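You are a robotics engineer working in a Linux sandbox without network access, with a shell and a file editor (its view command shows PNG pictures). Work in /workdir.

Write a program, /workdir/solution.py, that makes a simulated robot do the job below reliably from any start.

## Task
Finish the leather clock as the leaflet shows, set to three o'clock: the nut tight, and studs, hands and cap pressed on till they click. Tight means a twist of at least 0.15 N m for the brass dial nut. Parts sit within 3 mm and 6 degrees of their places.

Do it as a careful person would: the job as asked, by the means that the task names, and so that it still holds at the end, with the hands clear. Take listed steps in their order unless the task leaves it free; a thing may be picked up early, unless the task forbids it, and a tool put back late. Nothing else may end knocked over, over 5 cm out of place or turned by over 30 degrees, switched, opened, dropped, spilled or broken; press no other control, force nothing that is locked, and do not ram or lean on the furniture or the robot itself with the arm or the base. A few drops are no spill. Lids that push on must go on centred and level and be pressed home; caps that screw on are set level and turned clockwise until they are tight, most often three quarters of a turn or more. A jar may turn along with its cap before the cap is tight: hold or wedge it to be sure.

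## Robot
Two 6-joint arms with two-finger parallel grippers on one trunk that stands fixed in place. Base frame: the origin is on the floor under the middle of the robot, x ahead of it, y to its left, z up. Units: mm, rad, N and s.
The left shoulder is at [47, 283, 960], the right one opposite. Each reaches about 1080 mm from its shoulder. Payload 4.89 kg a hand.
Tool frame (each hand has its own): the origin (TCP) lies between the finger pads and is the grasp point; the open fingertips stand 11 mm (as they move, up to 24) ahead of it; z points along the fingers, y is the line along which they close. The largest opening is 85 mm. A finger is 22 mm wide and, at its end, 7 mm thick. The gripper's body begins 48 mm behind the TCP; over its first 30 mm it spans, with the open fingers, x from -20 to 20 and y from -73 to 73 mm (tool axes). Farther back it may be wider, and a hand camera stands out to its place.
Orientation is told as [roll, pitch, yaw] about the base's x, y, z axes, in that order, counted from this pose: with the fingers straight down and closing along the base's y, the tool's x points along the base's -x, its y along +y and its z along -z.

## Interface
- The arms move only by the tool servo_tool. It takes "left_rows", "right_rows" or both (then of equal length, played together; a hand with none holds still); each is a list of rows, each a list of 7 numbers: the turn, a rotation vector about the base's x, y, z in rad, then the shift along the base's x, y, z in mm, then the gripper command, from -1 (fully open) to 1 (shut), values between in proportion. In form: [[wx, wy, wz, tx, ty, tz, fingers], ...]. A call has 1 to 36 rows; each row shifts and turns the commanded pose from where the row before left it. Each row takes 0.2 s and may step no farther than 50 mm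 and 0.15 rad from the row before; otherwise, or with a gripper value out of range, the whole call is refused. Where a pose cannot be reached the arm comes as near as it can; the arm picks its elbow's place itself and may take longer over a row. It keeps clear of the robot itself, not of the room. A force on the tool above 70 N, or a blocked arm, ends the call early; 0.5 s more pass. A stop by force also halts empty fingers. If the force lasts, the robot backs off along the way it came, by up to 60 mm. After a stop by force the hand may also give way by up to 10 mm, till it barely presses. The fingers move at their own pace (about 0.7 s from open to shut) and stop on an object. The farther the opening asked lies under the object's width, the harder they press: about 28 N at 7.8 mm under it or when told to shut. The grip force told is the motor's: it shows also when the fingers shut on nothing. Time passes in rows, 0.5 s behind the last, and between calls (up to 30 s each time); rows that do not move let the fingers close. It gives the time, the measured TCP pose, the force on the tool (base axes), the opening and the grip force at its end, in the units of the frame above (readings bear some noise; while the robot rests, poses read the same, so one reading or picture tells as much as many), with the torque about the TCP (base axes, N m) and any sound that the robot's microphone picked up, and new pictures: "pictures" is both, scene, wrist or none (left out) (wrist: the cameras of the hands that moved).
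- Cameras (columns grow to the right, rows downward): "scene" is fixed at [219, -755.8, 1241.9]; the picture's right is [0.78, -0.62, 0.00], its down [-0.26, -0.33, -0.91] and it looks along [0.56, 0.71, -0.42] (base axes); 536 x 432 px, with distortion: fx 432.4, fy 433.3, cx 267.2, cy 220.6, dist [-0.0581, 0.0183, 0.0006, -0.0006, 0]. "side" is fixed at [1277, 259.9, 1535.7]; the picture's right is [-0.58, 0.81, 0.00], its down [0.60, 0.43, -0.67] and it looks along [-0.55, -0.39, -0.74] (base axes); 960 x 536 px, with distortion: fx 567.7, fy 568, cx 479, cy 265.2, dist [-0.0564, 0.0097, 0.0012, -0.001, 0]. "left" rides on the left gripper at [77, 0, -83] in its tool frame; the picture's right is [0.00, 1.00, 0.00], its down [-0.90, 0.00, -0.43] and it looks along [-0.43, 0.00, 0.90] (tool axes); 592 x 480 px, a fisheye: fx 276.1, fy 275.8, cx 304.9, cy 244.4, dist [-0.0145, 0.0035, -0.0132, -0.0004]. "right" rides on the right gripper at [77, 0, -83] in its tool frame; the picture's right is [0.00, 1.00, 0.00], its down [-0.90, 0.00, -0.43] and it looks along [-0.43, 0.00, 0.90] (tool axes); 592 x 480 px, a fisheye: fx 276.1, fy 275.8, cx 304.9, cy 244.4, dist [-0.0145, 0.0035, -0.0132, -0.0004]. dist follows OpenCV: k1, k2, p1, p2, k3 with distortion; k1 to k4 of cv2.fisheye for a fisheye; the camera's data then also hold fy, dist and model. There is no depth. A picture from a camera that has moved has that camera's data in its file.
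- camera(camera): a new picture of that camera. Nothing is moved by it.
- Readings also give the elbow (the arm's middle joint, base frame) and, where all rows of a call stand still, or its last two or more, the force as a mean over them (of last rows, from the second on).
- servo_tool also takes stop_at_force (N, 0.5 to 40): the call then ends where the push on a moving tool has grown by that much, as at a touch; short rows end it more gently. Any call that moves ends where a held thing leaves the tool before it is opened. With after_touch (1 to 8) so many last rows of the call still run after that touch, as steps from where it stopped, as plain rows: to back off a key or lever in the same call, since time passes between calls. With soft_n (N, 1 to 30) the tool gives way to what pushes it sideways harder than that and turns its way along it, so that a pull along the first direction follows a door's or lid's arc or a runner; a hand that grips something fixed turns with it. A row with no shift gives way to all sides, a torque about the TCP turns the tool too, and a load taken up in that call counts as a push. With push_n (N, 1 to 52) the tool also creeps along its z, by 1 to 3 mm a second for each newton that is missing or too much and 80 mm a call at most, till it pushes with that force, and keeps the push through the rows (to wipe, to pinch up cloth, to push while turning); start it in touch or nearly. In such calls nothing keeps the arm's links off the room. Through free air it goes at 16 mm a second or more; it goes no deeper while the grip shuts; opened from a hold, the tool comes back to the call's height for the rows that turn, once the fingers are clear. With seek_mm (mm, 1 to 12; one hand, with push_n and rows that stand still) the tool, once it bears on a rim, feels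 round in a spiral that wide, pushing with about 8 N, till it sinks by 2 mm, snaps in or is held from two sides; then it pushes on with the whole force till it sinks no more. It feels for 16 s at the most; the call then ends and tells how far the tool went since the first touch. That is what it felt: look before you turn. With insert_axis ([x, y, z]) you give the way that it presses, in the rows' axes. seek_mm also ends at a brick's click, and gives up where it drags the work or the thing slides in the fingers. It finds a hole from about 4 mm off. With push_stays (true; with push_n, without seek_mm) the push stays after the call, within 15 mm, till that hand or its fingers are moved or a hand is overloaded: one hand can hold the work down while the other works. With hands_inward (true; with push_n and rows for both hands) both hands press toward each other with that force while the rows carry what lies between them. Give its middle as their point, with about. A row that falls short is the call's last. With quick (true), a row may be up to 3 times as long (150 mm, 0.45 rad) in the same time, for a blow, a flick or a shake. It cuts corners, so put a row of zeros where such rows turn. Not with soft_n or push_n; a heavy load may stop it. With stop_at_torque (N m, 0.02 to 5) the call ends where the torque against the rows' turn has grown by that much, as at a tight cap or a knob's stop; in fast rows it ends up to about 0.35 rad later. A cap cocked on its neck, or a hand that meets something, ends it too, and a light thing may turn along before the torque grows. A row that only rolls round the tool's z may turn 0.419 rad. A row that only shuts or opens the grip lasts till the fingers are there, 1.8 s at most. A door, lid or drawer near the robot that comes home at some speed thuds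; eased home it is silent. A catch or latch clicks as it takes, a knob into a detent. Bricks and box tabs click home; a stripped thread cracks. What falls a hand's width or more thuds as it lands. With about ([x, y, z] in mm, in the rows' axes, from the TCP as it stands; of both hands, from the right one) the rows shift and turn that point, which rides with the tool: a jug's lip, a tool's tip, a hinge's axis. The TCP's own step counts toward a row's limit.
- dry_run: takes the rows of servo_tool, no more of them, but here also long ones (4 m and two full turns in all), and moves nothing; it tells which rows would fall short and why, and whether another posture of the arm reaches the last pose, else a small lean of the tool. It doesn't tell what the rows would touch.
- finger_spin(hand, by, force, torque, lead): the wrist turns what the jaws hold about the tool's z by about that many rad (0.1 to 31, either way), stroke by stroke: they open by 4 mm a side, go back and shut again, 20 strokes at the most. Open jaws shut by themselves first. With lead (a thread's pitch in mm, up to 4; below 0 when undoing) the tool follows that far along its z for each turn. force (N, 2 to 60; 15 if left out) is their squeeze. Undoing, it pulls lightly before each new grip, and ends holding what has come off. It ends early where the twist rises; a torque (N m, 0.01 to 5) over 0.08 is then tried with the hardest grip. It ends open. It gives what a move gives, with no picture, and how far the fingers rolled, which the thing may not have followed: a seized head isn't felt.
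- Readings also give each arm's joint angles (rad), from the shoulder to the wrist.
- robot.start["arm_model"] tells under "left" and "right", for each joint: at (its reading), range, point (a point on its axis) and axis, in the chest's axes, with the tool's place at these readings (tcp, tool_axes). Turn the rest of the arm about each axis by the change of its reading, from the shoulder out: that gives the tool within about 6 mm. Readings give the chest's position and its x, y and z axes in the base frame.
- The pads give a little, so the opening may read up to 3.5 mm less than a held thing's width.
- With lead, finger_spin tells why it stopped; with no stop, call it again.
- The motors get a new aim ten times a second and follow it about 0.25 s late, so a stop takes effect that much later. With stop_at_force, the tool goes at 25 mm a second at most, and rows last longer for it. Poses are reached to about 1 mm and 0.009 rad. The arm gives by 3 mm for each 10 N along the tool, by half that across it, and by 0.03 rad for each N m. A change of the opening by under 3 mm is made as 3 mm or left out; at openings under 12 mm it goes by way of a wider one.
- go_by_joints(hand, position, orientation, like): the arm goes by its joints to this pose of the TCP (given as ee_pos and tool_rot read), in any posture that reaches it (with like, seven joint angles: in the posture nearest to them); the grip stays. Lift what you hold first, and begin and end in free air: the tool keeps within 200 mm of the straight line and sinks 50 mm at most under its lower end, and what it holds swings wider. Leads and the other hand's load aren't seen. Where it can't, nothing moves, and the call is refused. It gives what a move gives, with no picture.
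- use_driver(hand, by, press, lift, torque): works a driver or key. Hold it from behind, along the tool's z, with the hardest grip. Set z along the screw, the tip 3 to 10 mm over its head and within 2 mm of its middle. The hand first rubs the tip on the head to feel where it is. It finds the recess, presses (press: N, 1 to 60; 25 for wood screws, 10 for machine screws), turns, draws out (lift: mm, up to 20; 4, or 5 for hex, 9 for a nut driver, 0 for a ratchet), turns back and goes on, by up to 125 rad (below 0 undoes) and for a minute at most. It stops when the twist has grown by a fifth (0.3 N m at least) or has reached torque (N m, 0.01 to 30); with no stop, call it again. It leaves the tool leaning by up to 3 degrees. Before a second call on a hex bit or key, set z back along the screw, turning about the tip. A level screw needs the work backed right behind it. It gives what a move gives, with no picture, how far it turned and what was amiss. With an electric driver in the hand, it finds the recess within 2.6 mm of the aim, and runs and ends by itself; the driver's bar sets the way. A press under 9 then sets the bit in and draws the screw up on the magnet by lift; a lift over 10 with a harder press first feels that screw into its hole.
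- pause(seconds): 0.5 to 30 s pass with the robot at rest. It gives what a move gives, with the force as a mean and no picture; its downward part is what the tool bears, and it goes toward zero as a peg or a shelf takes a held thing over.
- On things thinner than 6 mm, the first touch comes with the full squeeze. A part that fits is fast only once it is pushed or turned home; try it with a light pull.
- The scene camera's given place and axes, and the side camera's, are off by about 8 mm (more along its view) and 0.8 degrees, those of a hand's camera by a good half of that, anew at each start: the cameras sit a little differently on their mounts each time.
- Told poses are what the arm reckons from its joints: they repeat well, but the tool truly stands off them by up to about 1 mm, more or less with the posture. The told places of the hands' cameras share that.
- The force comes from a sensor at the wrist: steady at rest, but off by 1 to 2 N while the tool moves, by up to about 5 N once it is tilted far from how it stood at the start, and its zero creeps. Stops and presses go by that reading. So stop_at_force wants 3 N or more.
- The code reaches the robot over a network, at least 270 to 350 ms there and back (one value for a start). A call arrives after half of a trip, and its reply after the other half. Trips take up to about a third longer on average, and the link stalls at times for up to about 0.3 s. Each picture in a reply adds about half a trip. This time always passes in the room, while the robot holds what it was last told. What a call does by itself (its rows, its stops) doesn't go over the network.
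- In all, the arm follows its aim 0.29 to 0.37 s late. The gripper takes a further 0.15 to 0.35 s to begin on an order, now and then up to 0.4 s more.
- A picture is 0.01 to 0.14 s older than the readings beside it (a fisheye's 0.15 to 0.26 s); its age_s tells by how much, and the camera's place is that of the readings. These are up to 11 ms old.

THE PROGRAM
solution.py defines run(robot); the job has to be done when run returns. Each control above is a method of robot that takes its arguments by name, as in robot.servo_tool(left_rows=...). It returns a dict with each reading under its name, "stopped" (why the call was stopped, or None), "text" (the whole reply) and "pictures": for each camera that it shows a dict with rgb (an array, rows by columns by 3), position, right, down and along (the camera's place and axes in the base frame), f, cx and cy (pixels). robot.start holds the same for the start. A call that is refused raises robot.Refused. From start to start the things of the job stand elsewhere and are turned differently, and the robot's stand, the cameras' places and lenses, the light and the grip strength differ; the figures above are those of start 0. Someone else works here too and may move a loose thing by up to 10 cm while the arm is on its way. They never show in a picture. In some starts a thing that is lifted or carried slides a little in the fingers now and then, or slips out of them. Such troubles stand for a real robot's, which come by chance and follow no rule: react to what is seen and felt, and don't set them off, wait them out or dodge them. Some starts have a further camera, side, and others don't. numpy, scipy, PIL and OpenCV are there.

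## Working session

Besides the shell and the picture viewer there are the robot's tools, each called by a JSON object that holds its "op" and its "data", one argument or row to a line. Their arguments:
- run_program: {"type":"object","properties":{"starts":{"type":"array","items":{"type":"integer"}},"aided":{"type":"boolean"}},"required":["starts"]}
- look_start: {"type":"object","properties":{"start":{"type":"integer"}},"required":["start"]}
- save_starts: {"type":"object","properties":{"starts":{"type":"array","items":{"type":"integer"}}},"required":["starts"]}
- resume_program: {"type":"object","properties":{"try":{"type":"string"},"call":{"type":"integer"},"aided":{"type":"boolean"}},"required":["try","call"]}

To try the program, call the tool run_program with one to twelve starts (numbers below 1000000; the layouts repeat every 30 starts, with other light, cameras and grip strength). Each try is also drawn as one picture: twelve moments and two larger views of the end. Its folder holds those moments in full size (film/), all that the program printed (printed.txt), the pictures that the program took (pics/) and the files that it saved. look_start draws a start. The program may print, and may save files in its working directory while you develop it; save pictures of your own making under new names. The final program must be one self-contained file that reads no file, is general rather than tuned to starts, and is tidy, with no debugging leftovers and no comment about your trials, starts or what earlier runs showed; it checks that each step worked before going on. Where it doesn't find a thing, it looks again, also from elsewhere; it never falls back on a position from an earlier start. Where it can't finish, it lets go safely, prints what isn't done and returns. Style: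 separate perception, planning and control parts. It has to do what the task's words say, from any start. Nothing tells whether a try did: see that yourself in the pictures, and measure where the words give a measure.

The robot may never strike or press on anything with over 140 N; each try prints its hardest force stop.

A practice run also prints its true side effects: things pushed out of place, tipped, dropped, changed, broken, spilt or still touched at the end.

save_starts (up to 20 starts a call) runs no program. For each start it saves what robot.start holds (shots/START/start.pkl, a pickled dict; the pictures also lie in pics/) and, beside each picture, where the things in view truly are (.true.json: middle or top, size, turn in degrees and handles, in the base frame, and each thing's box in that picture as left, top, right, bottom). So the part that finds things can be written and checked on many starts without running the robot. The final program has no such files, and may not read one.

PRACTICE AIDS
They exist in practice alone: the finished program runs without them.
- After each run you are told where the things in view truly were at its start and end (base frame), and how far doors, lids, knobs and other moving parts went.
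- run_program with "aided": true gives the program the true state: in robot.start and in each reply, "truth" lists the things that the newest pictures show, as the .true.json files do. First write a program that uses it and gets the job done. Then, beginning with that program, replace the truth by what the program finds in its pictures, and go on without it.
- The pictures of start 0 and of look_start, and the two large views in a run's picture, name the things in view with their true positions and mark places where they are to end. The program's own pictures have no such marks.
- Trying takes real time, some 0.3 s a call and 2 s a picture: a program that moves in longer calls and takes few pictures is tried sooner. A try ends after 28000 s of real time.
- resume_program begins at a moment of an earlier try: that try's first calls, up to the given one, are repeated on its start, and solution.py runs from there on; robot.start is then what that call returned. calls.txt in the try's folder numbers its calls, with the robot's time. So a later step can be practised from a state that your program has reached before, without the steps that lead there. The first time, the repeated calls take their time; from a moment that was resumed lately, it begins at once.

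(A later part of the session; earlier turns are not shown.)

```bash
cd /workdir && cat src/f_task.py
```

```text
class Clockmaker:
    """Puts the clock together, part by part."""
    ROUNDS, SETBACKS, SEARCHES, NUT_TORQUE = 45, 16, 6, 0.22

    def __init__(self, robot):
        self.arms = Arms(robot)
        self.lookout = Lookout(self.arms)
        self.to_do = list(SEATS)
        self.at_seat, self.lost_near = False, None

    @property
    def scene(self):
        return self.lookout.scene

    def home(self, seat):
        return self.scene.dial.pose @ seat.pose

    def work(self):
        self.lookout.get_to_know()
        while self.to_do:
            self.install(self.to_do[0])
            self.to_do.pop(0)
        for seat in SEATS:
            if seat.shape.blade and abs(self.lookout.pointing(seat)) > np.radians(6):
                self.to_do.append(seat)
                raise Stuck(f"the {seat.name} has been turned since it was set")

    def install(self, seat):
        """Gets a part into its seat and fast, whatever happens on the way."""
        self.at_seat, troubled, setbacks, searches = False, False, 0, 0
        for attempt in range(self.ROUNDS):
            try:
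                if troubled:
                    self.recover(seat)
                    troubled = False
                if not self.at_seat:
                    searches += self.make_sure_of(seat.shape, searches)
                    self.advance(seat, min(0.6 * setbacks + 0.3 * max(attempt - 4, 0), 2.5))
                if self.at_seat and self.fasten(seat):
                    self.scene.dial.fitted.append((seat.shape, seat.pose))
                    return
                if self.at_seat:
                    self.at_seat, self.lost_near = False, self.home(seat).p
            except Mishap as mishap:
                print(f"{seat.name}: {mishap}; trying again")
                troubled, setbacks = True, setbacks + 1
            if setbacks > self.SETBACKS or searches > self.SEARCHES:
                break
        raise Stuck(f"the {seat.name} could not be put on")

    def recover(self, seat):
        """Empties the hands, makes sure of the dial and finds out whether the part has got into its seat."""
        for hand in self.arms.hands.values():
            if hand.load and hand.width > 4:
                self.put_away(hand)
            elif hand.load:
                self.lost_near, hand.load = hand.pose.p, None
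        self.lookout.find_dial()
        if self.at_seat and self.sits_in(seat):
            self.lost_near = None
        else:
            self.at_seat = False

    def sits_in(self, seat):
        """Feels whether a part is in a seat; one that is only perched on the shaft is taken off again."""
        height = self.push_on(seat, 6)
        if height is not None and height < (seat.slack + 1.7 if seat.shape.pin else seat.entry - 2.3):
            return True
        if height is not None and not seat.shape.pin:
            self.take_off(seat, height)
        elif height is not None or self.lost_near is None:
            self.lost_near = self.home(seat).p
        return False

    def make_sure_of(self, shape, thoroughness):
        """Looks for a part that has gone astray, and everywhere if none of its kind is at hand; says whether it came to that."""
        if self.lost_near is not None:
            self.lookout.search_near(shape, self.lost_near)
            self.lost_near = None
        if any(part.shape is shape for part in self.scene.loose):
            return False
        self.lookout.search(shape, thoroughness)
        return True

    def choose(self, seat, chance):
        """The part of the right kind that is surest and nearest; first of all, one that has fallen on the dial."""
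        hand, bench = self.arms.hands[self.arms.active], self.scene.bench

        def bother(part):
            return (np.linalg.norm(part.middle - hand.pose.p) + 3 * bench.beyond_mat(part.middle) - 500 * self.scene.dial.carries(part)
                    + 300 * ramp(part.fill, 0.6, 0.2) + 300 * chance * self.lookout.rng.random())

        return min((part for part in self.scene.loose if part.shape is seat.shape), default=None, key=bother)

    def advance(self, seat, chance):
        """Makes the next carry toward a seat."""
        part, lookout = self.choose(seat, chance), self.lookout
        if part is None:
            return
        move = Planner(self.scene, part, seat, chance).next_move()
        side = move.side if move else "left" if part.middle[1] > 0 else "right"
        for _ in range(2):
            views = lookout.inspect(side, part)
            if views is None or stands_at(part, self.home(seat)):
                self.scene.loose.remove(part)
                lookout.mistakes += [] if views else [part]
                self.at_seat, self.lost_near = bool(views), part.middle if part.sure and not views else None
                return
            move = Planner(self.scene, part, seat, chance, side).next_move()
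            if move is None:
                raise Mishap("no hand can get at it")
            if move.side == side:
                break
            side = move.side
        hand = self.arms.hands[move.side]
        if move.pull is not None:
            self.drag(hand, part, move)
            return
        self.take(hand, part, move, views)
        if move.rest:
            self.set_down(hand, move.rest)
        else:
            self.insert(hand, seat)

    def hover(self, hand, move):
        tool = move.taken @ move.grip
        hand.opening = move.opening
        self.arms.travel(hand.side, tool.shifted(-HOVER * tool.R[:, 2]))

    def take(self, hand, part, move, views):
        self.hover(hand, move)
        taken = move.taken.shifted(self.lookout.last_look(hand, part, views))
        tool = taken @ move.grip
        near = tool.shifted(-20 * tool.R[:, 2])
        if hand.follow([near], 5, 1, stop_at_force=8):
            hand.settle(near, 0.6, 1)
            hand.follow([tool], 3, 1, stop_at_force=5)
        if np.linalg.norm(hand.pose.p - tool.p) > 2.5:
            hand.follow([tool.shifted(-HOVER * tool.R[:, 2])], 10)
            raise Mishap("the fingers met something")
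        hand.grip(0)
        if hand.width < 5 or not (move.rest or -2.5 < hand.width - move.width < (0.9 if part.shape.pin else 2.5)):
            hand.grip(move.opening)
            hand.rise(HOVER, 10)
            raise Mishap("the fingers did not close on it as they should")
        held = hand.pose.inverse() @ taken
        held.R = move.grip.R.T
        held.p[1] = move.grip.inverse().p[1]
        hand.load = Part(part.shape, held)
        self.scene.loose.remove(part)
        hand.rise(25, 6)

    def drag(self, hand, part, move):
        self.hover(hand, move)
        hand.look()
        tool = move.taken @ move.grip
        hand.follow([tool.shifted(4 * UP)], 4, 1, stop_at_force=6)
        hand.follow([tool.shifted(-3.5 * UP)], 0.8, 1, stop_at_force=3)
        hand.follow([Pose(hand.pose.p + move.pull - 2 * UP, tool.R)], 2, 2, stop_at_force=15)
        hand.rise(20, 4)
        part.pose = part.pose.shifted(move.pull / 2)

    def set_down(self, hand, rest):
        tool, shape = rest @ hand.load.pose.inverse(), hand.load.shape
        self.arms.travel(hand.side, tool.shifted(10 * UP))
        hand.follow([tool.shifted(-0.8 * UP)], 1.8, 1, stop_at_force=4)
        hand.let_go()
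        hand.rise(25, 8)
        self.scene.loose.append(Part(shape, rest.shifted((self.scene.bench.level - rest.apply(shape.points)[:, 2].min()) * UP), trust=0.15))

    def put_away(self, hand):
        """Lays what the hand holds on a free spot."""
        planner = Planner(self.scene, Part(hand.load.shape, hand.pose @ hand.load.pose), None)
        move = planner.put_aside(hand.side, single_grip(hand.load.pose.inverse(), hand.width), np.zeros(1), planner.PLAY)
        if np.isinf(move.cost):
            raise Stuck("there is no room to put a part down")
        self.set_down(hand, move.rest)

    def insert(self, hand, seat):
        """Carries the held part over its seat, lowers it in and lets go."""
        shape, dial, grip = seat.shape, self.scene.dial, hand.load.pose.inverse()
        start = 2.5 + (seat.entry if shape.pin else SHAFT_HEIGHT - seat.pose.p[2])
        self.at_seat = True
        for _ in range(4):
            axes, costs, gaps = seat_poses(Space(self.scene.obstacles()), hand.side, seat, dial, single_grip(grip, 2 * shape.radius))
            tools = [Pose(self.home(seat).p, R) @ grip for R in axes]
            now = joints_for(hand.side, hand.pose.p, hand.pose.R)[0]
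            costs = costs[:, 0] + [0.15 * np.abs(joints_for(hand.side, tool.p, tool.R)[0] - now).max() for tool in tools]
            if np.isinf(costs.min()):
                raise Mishap("the hand can't bring it there as it holds it")
            tool, on_dial = tools[costs.argmin()], dial.pose.R.T @ axes[costs.argmin()]
            self.arms.travel(hand.side, tool.shifted(start * UP - 32 * tool.R[:, 2]))
            view = self.lookout.check_dial(hand)
            if view:
                break
        else:
            raise Mishap("the dial can't be made out from above the seat")
        place = self.home(seat).p
        home = Pose(find_hole(view, place) if shape.pin else place, dial.pose.R @ on_dial) @ grip
        self.feel_in(hand, home, seat, start, gaps[0])
        if shape is not NUT:
            hand.let_go(3)
            hand.rise(start + 10, 8)

    def feel_in(self, hand, home, seat, start, gap):
        """Lowers a part till it is well in; where it bears on something, lifts it and tries beside."""
        guess, height = Guess(0.8, 1.0 if seat.shape.pin else 0.7), start
        for _ in range(20):
            aside = guess.likeliest()
            above = home.shifted(aside + height * UP)
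            if hand.follow([above], 5, 1, stop_at_force=10):
                hand.settle(above)
            elif hand.pose.p[2] > above.p[2] + 2:
                hand.rise(20, 8)
                raise Mishap("something is in its way")
            hand.follow([home.shifted(aside + gap * UP)], 1.2 if seat.shape.pin else 2, 2, stop_at_force=4)
            reached = hand.pose.p - home.p
            if reached[2] < max(seat.entry - 2.3, gap + 0.9):
                break
            guess.rule_out(reached)
            height = min(reached[2] + 2.5, start + 4)
            hand.rise(2.5)
        else:
            hand.rise(start + 10, 8)
            raise Mishap("it would not go in")
        if not seat.shape.pin and seat.shape is not NUT and reached[2] > gap + 1:
            hand.follow([home.shifted(aside + (gap - 3) * UP)], 1.2, 1, stop_at_force=9)
            hand.follow([hand.pose])

    def fasten(self, seat):
        """Makes a seated part fast; says whether it was found there."""
        if seat.shape is NUT:
            return self.tighten(seat)
        if seat.shape.blade:
            self.set_time(seat)
        return self.press(seat)

    def over_dial(self, side, on_dial, opening):
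        """Brings a hand over a pose that is given on the dial, and gives that pose as the hand then sees it."""
        hand, dial = self.arms.hands[side], self.scene.dial
        hand.opening = opening
        tool = dial.pose @ on_dial
        self.arms.travel(side, tool.shifted(max(35, dial.centre[2] + SHAFT_HEIGHT + 36 - tool.p[2]) * UP))
        return dial.pose @ on_dial if self.lookout.check_dial(hand) else None

    def push_on(self, seat, force):
        """Pushes on a seated part with the fingertips; gives how far above home it stays, or None if nothing is there."""
        for _ in range(3):
            planned = plan_press(self.scene, seat, self.arms.active)
            if planned is None:
                raise Mishap("no hand can press it")
            hand, tool = self.arms.hands[planned[0]], self.over_dial(*planned, seat.press_opening)
            if tool:
                break
        else:
            raise Mishap("the dial can't be made out from above the seat")
        if hand.follow([tool.shifted(8 * UP)], 4, 1, stop_at_force=min(force, 8)):
            hand.settle(tool.shifted(8 * UP), 0.6, 1)
        hand.follow([tool.shifted(-(3 + force / 1.2) * UP)], 1.3, 1, stop_at_force=force)
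        height = hand.pose.p[2] - tool.p[2]
        hand.rise(15, 6)
        return height if height > -4 else None

    def press(self, seat):
        """Presses a part down till it clicks; says whether it was there to be pressed."""
        for force in (6, 10, 16, 22) if seat.shape is ROSETTE else (22, 26, 32, 40):
            clicks = self.arms.clicks
            height = self.push_on(seat, force)
            clicked = self.arms.clicks > clicks
            if height is None or seat.shape.pin and not clicked and not self.lookout.shows_in(seat):
                return False
            if height < 2.2 and (clicked or force > 22 or seat.shape is ROSETTE):
                return True
            if height > seat.entry - 2.3:
                break
        if not seat.shape.pin:
            self.take_off(seat, height)
        raise Mishap("it did not go home")

    def take_off(self, seat, height):
        turned = self.lookout.pointing(seat) if seat.shape.blade else 0
        hand = self.grip_on_shaft(seat, height, turned, 0)
        if hand.width < seat.shape.radius:
            hand.let_go()
        else:
            hand.load = Part(seat.shape, hand.pose.inverse() @ self.home(seat) @ Pose(height * UP, about(2, turned)))
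        hand.rise(SHAFT_HEIGHT, 3)
        if hand.load:
            self.put_away(hand)

    def grip_on_shaft(self, seat, height, turned, by):
        """Shuts the fingers from above on a part that sits on the shaft, ready to turn it by some angle; gives the hand."""
        side, dial, width = self.arms.active, self.scene.dial, 2 * seat.shape.radius
        poses = [seat.pose @ Pose((fingertip(width) + height + 3) * UP, about(2, turned + flip) @ DOWNWARD) for flip in (0, np.pi)]
        on_dial = max(poses, key=lambda pose: joints_for(side, (dial.pose @ pose).p, about(2, by / 2) @ (dial.pose @ pose).R)[1])
        hand, tool = self.arms.hands[side], self.over_dial(side, on_dial, width + 9)
        if not tool or not hand.follow([tool], 3, 1, stop_at_force=6):
            raise Mishap("the fingers could not get round it")
        hand.grip(0)
        return hand

    def tighten(self, seat):
        """Turns the nut down till it is tight, then feels whether it is all the way down; says whether it was there."""
        hand, tight = self.arms.hands[self.arms.active], False
        for _ in range(4):
            if not hand.load:
                height = self.push_on(seat, 6)
                if height is None or tight and height < 2.2:
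                    return height is not None
                hand = self.grip_on_shaft(seat, height, 0, 0)
            if tight:
                hand.spin(by=-2, force=45, lead=-NUT_PITCH)
            for _ in range(4):
                hand.spin(by=12, force=30, torque=self.NUT_TORQUE, lead=NUT_PITCH)
                tight = "torque" in (hand.stopped or "")
                if tight:
                    break
            hand.rise(45, 10)
            self.lookout.find_dial()
        raise Mishap("it did not get tight")

    def set_time(self, seat):
        """Checks where a clock hand points while it is still loose, and turns it by its hub where it is off."""
        for tolerance in np.radians([1.8, 2.3, 3, 4]):
            error = self.lookout.pointing(seat)
            if abs(error) < tolerance:
                return
            hand = self.grip_on_shaft(seat, seat.slack / 2, error, -error)
            if hand.width > seat.shape.radius:
                hand.follow([Pose(hand.pose.p, about(2, -error * share) @ hand.pose.R) for share in np.linspace(0.1, 1, 10)], rest=1)
            hand.let_go()
            hand.rise(40, 10)

    def leave(self):
        """Empties the hands and takes them away from the bench."""
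        for side, hand in self.arms.hands.items():
            try:
                if hand.load and hand.width > 4:
                    self.put_away(hand)
            except (Mishap, Stuck):
                if hand.width > 4:
                    hand.follow([hand.pose.shifted(-150 * UP)], 4, stop_at_force=4)
                hand.let_go()
            hand.load = None
            try:
                self.arms.park(side)
            except Mishap:
                hand.rise(60, 10)


def run(robot):
    maker = Clockmaker(robot)
    try:
        maker.work()
    except (Stuck, Mishap, robot.Refused) as trouble:
        print(f"Giving up: {trouble}. Not done: {', '.join(seat.name for seat in maker.to_do)}.")
    else:
        print("The clock is finished and set to three o'clock.")
    finally:
        maker.leave()
```

```bash
cd /workdir && cat src/e_look.py; sed -n 205,255p src/c4_plan.py
```

```text
CLEAR_MERIT = {TURQUOISE: 100, PYRAMID: 140, ROUND: 44, ROSETTE: 700, NUT: 250, HOUR_HAND: 180, MINUTE_HAND: 200, CAP: 70}


def outward(side):
    return 1 if side == "left" else -1


class Lookout:
    """Takes the pictures that keep the scene up to date."""
    CALIBRATION = ((-130, 0, 0), (-40, 110, 0.3), (-60, -90, -1.3), (-60, 60, 1.3), (-20, -20, 2.6), (-100, 70, -2.4), (-90, -50, 0.6))

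    def __init__(self, arms):
        self.arms, self.scene, self.rng = arms, None, np.random.default_rng()
        self.mistakes = []

    def first_sight(self, side):
        for x, y in ((720, 60), (720, -80), (780, 200), (640, 30), (800, 0), (680, 300)):
            eyes = np.array([x, outward(side) * y, self.arms.start_level]) + np.array([[40], [70], [100], [140]]) * UP
            view = self.arms.view(side, eyes, eyes[0] + [40, 0, -300], np.arange(4), 0)
            ring = view and (find_hole_ring(view) or find_hole_ring(view, 0.3) or find_hole_ring(view, 0.18))
            if ring:
                return ring[0], [view]
        raise Stuck("the dial is nowhere to be seen")

    def calibrate(self, side):
        """Looks at the dial's holes from all round till they tell how the hand's camera sits."""
        for _ in range(3):
            centre, views = self.first_sight(side)
            self.arms.keep_above(centre[2] + SHAFT_HEIGHT + 15, centre[0] + 170)
            for count, (ahead, aside, spin) in enumerate(self.CALIBRATION, 1):
                away = unit((centre - BASE * [1, -outward(side), 1]) * [1, 1, 0])
                view = self.arms.view(side, centre + ahead * away - aside * outward(side) * np.cross(UP, away) + 185 * UP, centre, spin=spin)
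                ring = view and find_hole_ring(view)
                if ring:
                    centre = np.r_[ring[0][:2], centre[2]]
                    views.append(view)
                found = calibrate(views) if count > 4 and len(views) > 5 else None
                if found:
                    return views, found[1]
        raise Stuck("the dial's holes can't be made out")

    def sweep(self, side, mat, rows, scatter=0.0):
        views = []
        for count, u in enumerate(rows):
            for v in np.array([25, 160, 295, 430])[::-1 if count % 2 else 1] * outward(side):
                spot = mat.apply([u, v, 0]) + scatter * self.rng.normal(size=3) * [1, 1, 0]
                eyes = spot + np.array([(0, 0, 230), (-25, 0, 230), (-50, 0, 230), (-50, 0, 270), (-90, 0, 270)])
                views.append(self.arms.view(side, eyes, spot, np.arange(5), 2.6))
        return [view for view in views if view]

    def get_to_know(self):
        """Calibrates both cameras, then finds the mat, the dial and the parts."""
        seen = {side: self.calibrate(side) for side in SIDES}
        level = np.mean([centre[2] for _, centre in seen.values()])
        for side, (views, centre) in seen.items():
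            hand = self.arms.hands[side]
            hand.mount, centre = calibrate(views, level) or calibrate(views)
            for view in views:
                view.set_mount(hand.mount)
            hand.tint = mat_tint(views[-2:], centre)
            for view in views:
                view.tint = hand.tint
        first = [view for views, _ in seen.values() for view in views]
        mat = find_mat(first, level - DIAL_HEIGHT) or Pose(centre - [175, 0, DIAL_HEIGHT], np.eye(3))
        self.arms.keep_above(level + SHAFT_HEIGHT + 15, mat.p[0] + MAT_DEPTH + 40)
        for scatter in (0, 20, 30):
            views = [view for side in SIDES[::-1] for view in self.sweep(side, mat, (70, 210, 345), scatter)]
            found = find_mat(views + first, mat.p[2])
            if found:
                break
        else:
            raise Stuck("the mat can't be made out")
        bench = Bench(found, views)
        bench.clutter, bench.sheets = map_clutter(views, bench, [], 90)
        self.scene = Scene(bench, Dial(np.r_[centre[:2], level], 0))
        self.arms.keep_off(self.scene)
        self.find_dial()
        self.scene.loose = find_parts({shape: shape.count for shape in SHAPES}, views, self.scene)
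        bench.clutter, bench.sheets = map_clutter(views, bench, self.scene.loose, 24)
        self.redraw()

    def redraw(self):
        self.scene.redraw()
        self.arms.keep_off(self.scene)

    def around(self, side, place, count, height=150.0, radius=70.0, earlier=()):
        """Pictures of a place from sides that differ from each other and from those of earlier ones."""
        patch, views = place + level_grid((-9, 0, 9), (-9, 0, 9), 0), []
        eyes = (place + radius * CIRCLE[::4, None] + (height + np.array([0, 25, 55]))[:, None] * UP).reshape(-1, 3)
        costs = np.array([6 * self.scene.screen.hides(patch, eye).mean() for eye in eyes]) + (eyes[:, 2] - place[2] - height) / 30
        for _ in range(count):
            stale = sum(5 * ramp(np.linalg.norm((eyes - view.pose.p)[:, :2], axis=1), 1.7 * radius, 0.3 * radius) for view in [*earlier, *views])
            views += filter(None, [self.arms.view(side, eyes, place, costs + stale)])
        return views

    def find_dial(self):
        """Finds the dial anew, wherever it has got to and however it is turned."""
        dial, side, views = self.scene.dial, self.arms.active, []
        for count in range(12):
            new = self.around(side, dial.centre, 1, 215 + 70 * (count % 4 == 3), 70, views)
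            centre = find_face(new[0], dial.centre, 150) if new else None
            if centre is None:
                continue
            views = views + new if np.linalg.norm(centre - dial.centre) < 5 else []
            dial.centre = centre
            noon = find_noon(views, dial, self.scene.bench) if views else None
            if noon is not None:
                dial.noon = noon
                dial.noon = true_noon(views, dial)
                return self.redraw()
        raise Stuck("the dial is nowhere to be seen")

    def check_dial(self, hand):
        """The hand's picture if it shows the dial about where it was; otherwise the dial is looked for, and None."""
        dial, view = self.scene.dial, hand.look()
        centre = find_face(view, dial.centre, 12)
        if centre is None or np.linalg.norm(centre - dial.centre) > 3.5:
            self.find_dial()
            return None
        dial.centre = centre
        dial.noon = true_noon([view], dial)
        return view

    @property
    def known(self):
        return self.scene.loose + self.scene.dial.parts + self.mistakes

    def search_near(self, shape, place):
        views = self.around(self.arms.active, np.r_[place[:2], self.scene.bench.level], 4, 210, 90)
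        for part in find_parts({shape: 1}, views, self.scene, self.known, 200, place):
            part.sure = False
            self.scene.loose += [part] * bool(part.merit > CLEAR_MERIT[shape] / 2)

    def search(self, shape, thoroughness):
        """Looks over the whole bench for the parts that are missing."""
        scene = self.scene
        self.mistakes = self.mistakes if thoroughness % 3 < 2 else []
        self.find_dial()
        views = [view for side in SIDES for view in self.sweep(side, scene.bench.pose, (30, 190, 345), 20)]
        present = [part.shape for part in scene.loose + scene.dial.parts]
        wanted = {kind: max(kind.count - present.count(kind), kind is shape) for kind in SHAPES}
        scene.loose += find_parts(wanted, views, scene, self.known, 100 + 50 * thoroughness)

    def refit(self, part, views, leeway=9.0):
        """A new fit near a part's old place; a clock hand is also tried end for end."""
        shape, scene = part.shape, self.scene
        place = np.r_[part.middle[:2], max(part.points[:, 2].min(), scene.bench.table) + 8]
        fits = [Fitter(shape, place, views, scene, scene.others(part), leeway).fit(expected=part)]
        if shape.blade:
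            fits.append(Fitter(shape, other_end(part, scene), views, scene, scene.others(part), leeway).fit())
        return max(fits, key=lambda fit: fit.score)

    def inspect(self, side, part):
        """Measures a part's pose, and its neighbours', from close by; None if it isn't there."""
        views = self.around(side, part.middle, 3)
        fit = self.refit(part, views) if views else None
        on_mat = fit and self.scene.bench.beyond_mat(fit.middle) < 8 and not self.scene.dial.carries(fit)
        if fit is None or fit.fill < 0.2 or fit.merit < CLEAR_MERIT[part.shape] * (0.15 if on_mat else 1):
            return None
        part.pose, part.fill, part.sure = fit.pose, fit.fill, True
        for other in self.scene.loose:
            if other is not part and np.linalg.norm(other.points - part.middle, axis=1).min() < 40:
                fit = self.refit(other, views, 4.0)
                if fit.fill > 0.5 and not overlap(fit, part):
                    other.pose = fit.pose
        return views

    def shows_in(self, seat):
        home = self.scene.dial.pose @ seat.pose
        part = Part(seat.shape, home)
        return bool(self.inspect(self.arms.active, part)) and stands_at(part, home)

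    def pointing(self, seat):
        """By how much the clock hand on a seat is turned from where it should point."""
        dial = self.scene.dial
        for _ in range(4):
            views = self.around(self.arms.active, dial.centre, 2, 185, 50)
            centres = [find_face(view, dial.centre, 12) for view in views]
            if views and all(centre is not None and np.linalg.norm(centre - dial.centre) < 3 for centre in centres):
                dial.noon = true_noon(views, dial)
                return turn_error(seat.shape, dial.pose @ seat.pose, views, self.scene)
            self.find_dial()
        raise Mishap("the dial can't be made out")

    def last_look(self, hand, part, views):
        """How far from its reckoned place a part shows to a hand that is about to take it."""
        view, others, middle = hand.look(), self.scene.others(part), part.middle
        fitters = [Fitter(part.shape, middle, some, self.scene, others, 3.0) for some in ([view], views + [view])]
        alone, jointly = (fitter.refine(middle, part.pose.R, (0.9, 0.9, 0, 0, 0, 0), 7) for fitter in fitters)
        unmoved, in_sight = (score[0] for score in fitters[0].scores(middle[None], part.pose.R[None]))
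        shift = np.linalg.norm(alone.middle - middle)
        if in_sight > 20 and (alone.fill < 0.35 * part.fill or shift > 2.5 and unmoved < 0.6 * alone.score):
            raise Mishap(f"the {part.shape.name} is no longer where it was")
        return jointly.middle + 0.6 * ramp(shift, 2.4, 1.2) * (alone.middle - jointly.middle) - middle
    return axes, table + 1.5 * ramp(seat.entry - gaps, 6, 3.2) + 1.5 * grips.leans ** 2, gaps


class Planner:
    """Chooses the next carry of a part toward its seat."""
    PLAY, DETOUR = 4.0, 1.5

    def __init__(self, scene, part, seat, chance=0.0, likely_side=None):
        self.scene, self.part, self.seat, self.shape, self.chance = scene, part, seat, part.shape, chance
        self.space = Space(scene.obstacles(part))
        self.rng = np.random.default_rng()
        self.seating, self.taking = {}, {}
        self.bother = {side: 0.6 * (likely_side not in (None, side)) for side in SIDES}
        self.open_space = Space(scene.obstacles(part, blade=False)) if self.shape.blade else self.space
        self.spots = self.free_spots()

    def free_spots(self):
        """Bare places on the mat, with room around them."""
        bench, part = self.scene.bench, self.part
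        spots = bench.pose.apply(level_grid(np.arange(30, 320, 15), np.arange(-330, 331, 15), 0).reshape(-1, 3))
        bare = np.abs(self.open_space.relief.heights - bench.level) < 0.5
        room = cv2.distanceTransform((self.open_space.relief.heights < bench.level + 0.5).astype(np.uint8), cv2.DIST_L2, 3)
        cells = self.space.relief.cells(spots)
        local = bench.pose.inverse().apply(spots)
        usable = bare[cells] & (room[cells] > self.shape.radius + 18) & ((local[:, 0] > LABEL[1] + 20) | (np.abs(local[:, 1]) > LABEL[3] + 20))
        worth = np.minimum(room[cells], 70) - 0.15 * local[:, 0] - 0.02 * np.linalg.norm(spots - part.middle, axis=1)
        chosen = []
        for spot in spots[usable][np.argsort(-worth[usable])]:
            if len(chosen) < 8 and all(np.linalg.norm(spot - other) > 70 for other in chosen):
                chosen.append(spot)
        return np.array(chosen)

    def upright_axes(self):
        """The part's axes, turned about its own axis so that y is level where its shape allows."""
        axes = self.part.pose.R
        return frame(axes[:, 2], -UP) if len(like_turns(self.shape)) > 4 and self.part.tilt > 0.03 else axes

    def take(self, side, play):
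        """The grips by which a hand can take the part, with the cost of each and the part's axes that go with it."""
        if (side, play) not in self.taking:
            grips, axes = true_grips(self.shape), self.upright_axes() @ like_turns(self.shape)
            table = grips.costs(self.space, side, self.part.pose.p, axes, play) + grips.own_costs + 0.6 * (self.PLAY - play)
            table += self.bother[side] + self.chance * self.rng.random(table.shape)
            usable = np.isfinite(table.min(0))
            self.taking[side, play] = grips.only(usable), table.min(0)[usable], axes[table.argmin(0)[usable]]
        return self.taking[side, play]

    def straight_to_seat(self, side, play):
        grips, costs, axes = self.take(side, play)
        if not len(costs) or np.abs(self.shape.rests - self.part.tilt).min() > 0.03:
            return Move(np.inf)
```

```bash
cd /workdir && cat src/b_view.py src/c1_bench.py
```

```text
def gripper_pieces(width):
    """Convex pieces (corner points in tool axes) that enclose the gripper at this opening."""
    tip, half = fingertip(width), width / 2
    pieces = []
    for s in (-1, 1):
        for corners in (
                [(11, half, tip), (11, half + 7, tip), (11, half + 7, tip - 38), (11, half, tip - 38)],
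                [(11, half + 7, tip - 3), (11, half + 13.5, tip - 7), (11, half + 15, tip - 30), (11, half + 7, tip - 38)],
                [(14, half + 14, tip - 26), (14, half + 32, tip - 42), (14, half + 32, tip - 57), (20, half, tip - 57),
                 (20, half, tip - 36)],
                [(20, half + 32, tip - 50), (20, 75, -52), (20, 75, -92), (20, 0, -92), (20, 0, -48), (20, half, tip - 50)]):
            pieces.append(np.array([(k * x, s * y, z) for x, y, z in corners for k in (-1, 1)]))
    ring = 39 * heading(np.arange(12) * np.pi / 6)
    pieces.append(np.vstack([ring + [0, 0, -62], ring + [0, 0, -200]]))
    for low, high in (((30, -20, -117), (102, 20, -77)), ((-57, -20, -122), (-30, 20, -77))):
        pieces.append(np.array([(x, y, z) for x in (low[0], high[0]) for y in (low[1], high[1]) for z in (low[2], high[2])]))
    return pieces


class View:
    """A hand camera's picture with the pose it was taken from."""

    def __init__(self, picture, width, mount, tint=(0, 0)):
        self.tint, self.pixels, self.readings = tint, np.asarray(picture["rgb"], np.uint8), {}
        self.focal = np.array([picture["f"], picture["fy"]])
        self.centre = np.array([picture["cx"], picture["cy"]])
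        self.dist = np.array(picture["dist"], float)
        self.told = Pose(picture["position"], np.array([picture["right"], picture["down"], picture["along"]]).T)
        self.width = width
        self.set_mount(mount)

    @property
    def rgb(self):
        return self.pixels.astype(np.float32)

    def reading(self, key, read):
        """An image of values from 0 to 1 that is worked out once and kept in little room."""
        if key not in self.readings:
            self.readings[key] = np.round(255 * read(self)).astype(np.uint8)
        return self.readings[key] * np.float32(1 / 255)

    def set_mount(self, mount):
        self.pose = self.told @ mount
        self.tool = self.told @ CAMERA_MOUNT.inverse()
        rows, cols = np.indices(self.pixels.shape[:2])
        self.clear = (np.hypot(cols - self.centre[0], rows - self.centre[1]) < 280).astype(np.uint8)
        for piece in gripper_pieces(self.width)[:8]:
            edges = (piece[:, None, None] + np.linspace(0, 1, 5)[:, None] * (piece[None, :, None] - piece[:, None, None]))
            outline = cv2.convexHull(self.project(self.tool.apply(edges.reshape(-1, 3))).astype(np.float32))
            cv2.fillConvexPoly(self.clear, np.round(outline).astype(np.int32), 0)
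        self.clear[410:] = 0
        self.clear = cv2.erode(self.clear, np.ones((7, 7), np.uint8), borderValue=0)

    def bent(self, angle):
        a = angle * angle
        return angle * (1 + a * (self.dist[0] + a * (self.dist[1] + a * (self.dist[2] + a * self.dist[3]))))

    def project(self, points, pose=None):
        pose = pose or self.pose
        c = (points - pose.p) @ pose.R
        off_axis = np.hypot(c[..., 0], c[..., 1]) + 1e-9
        angle = np.arctan2(off_axis, c[..., 2])
        radius = self.bent(np.minimum(angle, 1.3)) + np.maximum(angle - 1.3, 0)
        return c[..., :2] * (radius / off_axis)[..., None] * self.focal + self.centre

    def covered_by(self, corners):
        """The pixels inside a flat outline."""
        steps = np.linspace(0, 1, 40, endpoint=False)[:, None]
        outline = np.vstack([a + steps * (b - a) for a, b in zip(corners, np.roll(corners, -1, 0))])
        return cv2.fillPoly(np.zeros(self.clear.shape, np.uint8), [np.round(self.project(outline)).astype(np.int32)], 1)

    def on_level(self, pixels, height):
        """Where the rays through these pixels meet a level plane."""
        m = (pixels - self.centre) / self.focal
        radius = np.linalg.norm(m, axis=-1, keepdims=True) + 1e-9
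        angle = radius
        for _ in range(6):
            angle = angle - (self.bent(angle) - radius)
        rays = np.concatenate([m / radius * np.sin(angle), np.cos(angle)], -1) @ self.pose.R.T
        return self.pose.p + rays * ((height - self.pose.p[2]) / np.minimum(rays[..., 2], -1e-3))[..., None]

    def sample(self, points, image=None):
        """Colours at a grid of points, and which of them the gripper does not hide."""
        uv = self.project(points).astype(np.float32)
        u, v = uv[..., 0].copy(), uv[..., 1].copy()
        return (cv2.remap(self.rgb if image is None else image, u, v, cv2.INTER_LINEAR),
                cv2.remap(self.clear, u, v, cv2.INTER_NEAREST) > 0)


def level_grid(xs, ys, height):
    return np.stack(np.broadcast_arrays(np.asarray(xs)[:, None], np.asarray(ys)[None, :], height), -1).astype(float)


def disc(radius):
    return cv2.getStructuringElement(cv2.MORPH_ELLIPSE, (2 * int(radius) + 1,) * 2)


def blur(image, sigma):
    return cv2.GaussianBlur(np.asarray(image, np.float32), (0, 0), sigma)


def dark_spots(view, contrast=0.5):
    """Pixel positions of small dark spots on bright orange ground."""
    red = view.rgb[..., 0]
    ground = cv2.morphologyEx(blur(view.rgb, 0.8), cv2.MORPH_CLOSE, disc(9))
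    depth = 1 - red / np.maximum(ground[..., 0], 1)
    spots = (depth > contrast) & (ground[..., 0] > 60) & (ground[..., 0] > 1.3 * ground[..., 2]) & (view.clear > 0)
    count, labels, stats, _ = cv2.connectedComponentsWithStats(spots.astype(np.uint8))
    found = []
    for i in range(1, count):
        x, y, w, h, area = stats[i]
        if 3 <= area < 250 and area > 0.55 * w * h and max(w, h) < 3 * min(w, h):
            box = np.s_[y - 1:y + h + 1, x - 1:x + w + 1]
            weight = cv2.dilate((labels[box] == i).astype(np.uint8), np.ones((3, 3))) * np.clip(depth[box] - 0.4 * contrast, 0, 0.55)
            rows, cols = np.indices(weight.shape)
            found.append([x - 1 + np.average(cols, weights=weight), y - 1 + np.average(rows, weights=weight)])
    return np.array(found).reshape(-1, 2)


DIAL_RADIUS, HOLE_CIRCLE, DIAL_HEIGHT = 115.0, 86.0, 30.0
HOUR = np.pi / 6


def hole_places(centre, angle):
    """The twelve holes, clockwise from twelve o'clock."""
    return centre + HOLE_CIRCLE * heading(angle - np.arange(12) * HOUR)


def find_hole_ring(view, contrast=0.5):
    """Centre and turn of the dial's ring of holes in one picture, its height from the ring's size."""
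    level = view.pose.p[2] - 300
    spots = view.on_level(dark_spots(view, contrast), level) @ [1, 1j, 0]
    first, second = np.nonzero(~np.eye(len(spots), dtype=bool))
    if len(first) < 12:
        return None
    step = np.exp(2j * HOUR)
    centres = (spots[second] - step * spots[first]) / (1 - step)
    arms = spots[first] - centres
    rings = centres[:, None] + arms[:, None] * np.exp(1j * HOUR * np.arange(12))
    misses = np.abs(rings[:, :, None] - spots).min(2) / np.abs(arms)[:, None]
    votes = np.clip(1 - (misses / 0.08) ** 2, 0, 1).sum(1) * (np.abs(arms) > 40) * (np.abs(arms) < 220)
    best = votes.argmax()
    if votes[best] < 6:
        return None
    seen = np.array([centres[best].real, centres[best].imag, level])
    return view.pose.p + (seen - view.pose.p) * HOLE_CIRCLE / abs(arms[best]), np.angle(arms[best])


def calibrate(views, height=None):
    """The camera's true seat on its hand and the dial's height, from several looks at the dial's holes."""
    pairs, rings = [], []
    for view in views:
        ring = find_hole_ring(view)
        if ring is None:
            continue
        same = [i for i, other in enumerate(rings)
                if np.linalg.norm((ring[0] - other[0])[:2]) < 15 and abs(wrap(ring[1] - other[1], HOUR)) < 0.04]
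        if not same:
            rings.append(ring)
        which = same[-1] if same else len(rings) - 1
        spots = dark_spots(view)
        places = hole_places(ring[0], rings[which][1] + wrap(ring[1] - rings[which][1], HOUR))
        gaps = np.linalg.norm(view.project(places)[:, None] - spots, axis=2)
        seen = gaps.min(1) < 12
        pairs.append((view, which, seen, spots[gaps.argmin(1)][seen]))
    if len(pairs) - len(rings) < 3:
        return None

    def misfit(x):
        mount = Pose(x[:3], turn(x[3:6] / 300))
        holes = [hole_places([a, b, height or x[6]], angle / 100) for a, b, angle in x[7:].reshape(-1, 3)]
        return np.concatenate([(view.project(holes[which][seen], view.told @ mount) - spots).ravel()
                               for view, which, seen, spots in pairs] + [x[:6] * 0.02])

    first = np.r_[np.zeros(6), rings[0][0][2], np.ravel([[*centre[:2], 100 * angle] for centre, angle in rings])]
    fit = least_squares(misfit, first, loss="soft_l1", f_scale=0.5)
    ends = np.cumsum([2 * seen.sum() for _, _, seen, _ in pairs])
    if max(np.median(np.abs(part)) for part in np.split(fit.fun, ends)[:-1]) > 0.8:
        return None
    return Pose(fit.x[:3], turn(fit.x[3:6] / 300)), np.r_[fit.x[-3:-1], height or fit.x[6]]


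MAT_DEPTH, MAT_HALF, MAT_THICKNESS = 350.0, 370.0, 8.5
MAT = (0, 342.5, -MAT_HALF, MAT_HALF, 0)
RAIL = (342.5, MAT_DEPTH, -MAT_HALF, MAT_HALF, 26)
BOARDS = ((180, 285.5, 160, 310, 12.5), (180, 285.5, -310, -160, 12.5))
BOARD_HOLES = level_grid((205, 260), (-285, -235, -185, 185, 235, 285), 4).reshape(-1, 3)
LABEL = (8, 35.5, -75, 75, 0)
TAB = (105, 137, -12, 12, 10 - DIAL_HEIGHT)
SHAFT_HEIGHT, NUT_PITCH = 40.0, 1.0
WOOD_WARMTH = 0.58
SILVER, BLACK, BRASS, RED, TEAL = range(5)


def corners_of(block):
    near, far, right, left, top = block
    return np.array([(near, right, top), (far, right, top), (far, left, top), (near, left, top)], float)


class Relief:
    """Heights over the work area, one cell a millimetre."""
    XS, YS = np.arange(300.0, 1250), np.arange(-800.0, 800)
    CORNER = np.array([XS[0], YS[0]])

    def __init__(self, heights):
        self.heights = np.array(heights, np.float32)

    def cells(self, points):
        return (np.clip(points[..., 0] - (self.XS[0] - 0.5), 0, len(self.XS) - 1).astype(np.int32),
                np.clip(points[..., 1] - (self.YS[0] - 0.5), 0, len(self.YS) - 1).astype(np.int32))

    def at(self, points):
        return self.heights[self.cells(points)]

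    def add_flat(self, corners):
        inside = cv2.fillConvexPoly(np.zeros(self.heights.shape, np.uint8),
                                    np.round(8 * (corners[:, :2] - self.CORNER)[:, ::-1]).astype(np.int32), 1, shift=3)
        np.maximum(self.heights, inside * np.float32(corners[0, 2]), out=self.heights)

    def add_points(self, points):
        for offset in level_grid((-0.5, 0.5), (-0.5, 0.5), 0).reshape(-1, 3):
            np.maximum.at(self.heights, self.cells(points + offset), points[:, 2].astype(np.float32))

    def grown(self, margin):
        return Relief((cv2.dilate if margin > 0 else cv2.erode)(self.heights, disc(abs(margin))))

    def hides(self, points, eye):
        """Which points of a level grid are hidden from the eye, or seen against the floor."""
        slant = ((eye - points) / (eye[2] - points[..., 2:])).astype(np.float32)
        hidden = self.at(points - 10 * slant) < points[..., 2] - 100
        for rise in (1, 5, 10, 15, 20, 26, 33):
            hidden |= self.at(points + rise * slant) > points[..., 2] + rise
        return hidden


def chroma(rgb):
    """How warm and how pink a colour is, whatever its brightness."""
    red, green, blue = np.moveaxis(np.log(rgb + 8), -1, 0)
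    return np.stack([red - blue, red + blue - 2 * green], -1)


def surroundings(image, low, high):
    """The median of each pixel's wide neighbourhood, held between two values."""
    return low + cv2.medianBlur((255 * ramp(image, low, high)).astype(np.uint8), 61) * np.float32((high - low) / 255)


def mat_tint(views, dial_centre):
    """The chroma that one camera gives to the mat around the dial."""
    ring = dial_centre - DIAL_HEIGHT * UP + np.arange(125, 160, 3)[:, None, None] * heading(np.arange(0, 6.28, 0.05))
    colours = np.concatenate([rgb[seen] for rgb, seen in (view.sample(ring) for view in views)])
    tints = chroma(colours[colours.max(1) <= max(245, np.percentile(colours.max(1), 15))])
    return np.median(tints[tints[:, 0] < np.percentile(tints[:, 0], 20) + 0.15], 0).astype(np.float32)


def mean_over(views, images, grid, steepest=0.6, relief=None):
    """What the views agree on over a level grid, and how much they saw of each cell."""
    total, weight = 0.0, 1e-3
    for view, image in zip(views, images):
        values, seen = view.sample(grid, image)
        share = seen * ramp(unit(view.pose.p - grid)[..., 2], steepest, 1)
        if relief:
            share *= ~relief.hides(grid, view.pose.p)
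        total, weight = total + np.atleast_3d(values) * share[..., None], weight + share
    return (total / weight[..., None]).astype(np.float32), weight


def find_mat(views, level):
    """The pose of the middle of the mat's front edge, or None."""
    xs, ys = np.arange(450.0, 1150, 2), np.arange(-750.0, 750, 2)
    green = (ramp(chroma(view.rgb)[..., 0] - view.tint[0], WOOD_WARMTH, 0) for view in views)
    green = mean_over(views, green, level_grid(xs, ys, level))[0][..., 0]
    _, labels, stats, _ = cv2.connectedComponentsWithStats(cv2.morphologyEx((green > 0.6).astype(np.uint8), cv2.MORPH_OPEN, disc(2)))
    if len(stats) < 2:
        return None
    middle, _, angle = cv2.minAreaRect(np.argwhere(labels == 1 + stats[1:, 4].argmax()).astype(np.float32))
    t = np.linspace(-1, 1, 100)
    rims = [np.c_[np.r_[0 * t - out, 170 + 160 * t, 170 + 160 * t],
                  np.r_[360 * t, 0 * t + MAT_HALF + out, 0 * t - MAT_HALF - out], np.zeros(300)] for out in (3, -3)]

    def contrast(x, image):
        cells = (Pose([x[0], x[1], 0], about(2, x[2] / 300)).apply(rims)[..., :2] - [xs[0], ys[0]]) / 2
        outside, inside = map_coordinates(image, np.moveaxis(cells, -1, 0), order=1).mean(1)
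        return outside - inside

    angle = wrap(np.radians(angle), np.pi / 2)
    x = np.r_[[xs[0], ys[0]] + 2 * np.array(middle) - MAT[1] / 2 * heading(angle)[:2], 300 * angle]
    for sigma in (6, 2, 0.8):
        fit = minimize(contrast, x, (blur(green, sigma),), "Nelder-Mead",
                       options={"initial_simplex": x + 2 * sigma * np.eye(4, 3), "xatol": 0.05})
        x = fit.x
    return Pose([x[0], x[1], level], about(2, x[2] / 300)) if fit.fun < -0.45 else None


class Bench:
    """The table and the mat with its rail and boards: all that stays where it is."""

    def __init__(self, pose, views):
        self.pose, self.level, self.table = pose, pose.p[2], pose.p[2] - MAT_THICKNESS
        xs = pose.p[0] + np.arange(-160.0, -8)
        grid = level_grid(xs, pose.p[1] + np.arange(-400.0, 400, 4), self.table)
        light, weight = mean_over(views, (np.log(view.rgb[..., 0] + 8) for view in views), grid)
        rise = (light[4:] - light[:-4])[..., 0] * (np.minimum(weight[4:], weight[:-4]) > 0.05)
        self.table_edge = xs[2 + np.median(rise, 1).argmax()]
        self.ground = Relief(np.repeat((self.table * (Relief.XS >= self.table_edge))[:, None], len(Relief.YS), 1))
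        for block in (MAT, RAIL) + BOARDS:
            self.ground.add_flat(pose.apply(corners_of(block)))
        self.clutter = self.sheets = np.zeros_like(self.ground.heights)

    def beyond_mat(self, points):
        """How far points lie outside the mat."""
        local = self.pose.inverse().apply(points)
        return np.linalg.norm(np.maximum(np.abs(local[..., :2] - [MAT_DEPTH / 2, 0]) - [MAT_DEPTH / 2, MAT_HALF], 0), axis=-1)

    def covers(self, view, block, margin):
        inside = view.covered_by(self.pose.apply(corners_of(block)))
        return (cv2.dilate if margin > 0 else cv2.erode)(inside, disc(abs(margin))) > 0

    def materials(self, view):
        """For each pixel, how much it looks like each of the parts' materials and unlike the bench."""
        return view.reading("bench", self.read_materials)

    def dimmed(self, view, light, label):
        """How much darker than its paper the label is, leaving out the thin strokes of its print."""
        scale = view.focal[0] / (view.pose.p[2] - self.level)
        solid = cv2.morphologyEx(light, cv2.MORPH_CLOSE, disc(1.4 * scale))
        paper = cv2.dilate(cv2.morphologyEx(solid * label, cv2.MORPH_OPEN, disc(2.5 * scale)), disc(11 * scale))
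        return 0.8 * ramp(solid / (paper + 1), 0.8, 0.64)

    def read_materials(self, view):
        rgb = blur(view.rgb, 0.7)
        warm, pink = np.moveaxis(chroma(rgb) - view.tint, -1, 0)
        shade = (rgb[..., 0] + 4) / (surroundings(rgb[..., 0], 0, 255) + 4)
        on_mat = self.covers(view, MAT, 4) & ~self.covers(view, BOARDS[0], -3) & ~self.covers(view, BOARDS[1], -3)
        grey = ramp(warm, surroundings(np.where(on_mat, 1, warm), 0.3, WOOD_WARMTH) - 0.06, 0.1)
        neutral = np.where(on_mat, np.minimum(ramp(pink - surroundings(pink, 0, 0.1), 0.005, 0.11), 1.5 * grey), grey)
        label = self.covers(view, LABEL, 2) & (view.clear > 0)
        if label.any():
            paper = np.median(warm[label])
            unlike_paper = np.maximum(ramp(warm, paper - 0.02, paper - 0.13), self.dimmed(view, rgb[..., 1], label))
            neutral[label] = (unlike_paper * ramp(pink, 0, 0.08))[label]
        neutral *= ramp(pink, 0.4, 0.28) * ramp(pink, -0.2, -0.05)
        dark = ramp(shade, 0.8, 0.45) * np.maximum(ramp(warm, 0.55, 0.35) * ramp(pink, -0.2, 0.03), ramp(shade, 0.5, 0.3))
        glint = ramp(rgb.min(-1), 190, 222) * ramp(shade, 1.02, 1.1) * ~label
        return np.dstack([
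            neutral * ramp(shade, 0.4, 0.65), np.maximum(dark, 0.6 * neutral),
            np.maximum(ramp(pink, -0.04, -0.24) * ramp(warm, 0.1, 0.35), 0.8 * glint), ramp(pink, 0.2, 0.5) * ramp(warm, 0.1, 0.3),
            ramp(warm, -0.1, -0.5) * ramp(pink, 0, -0.2)])
```

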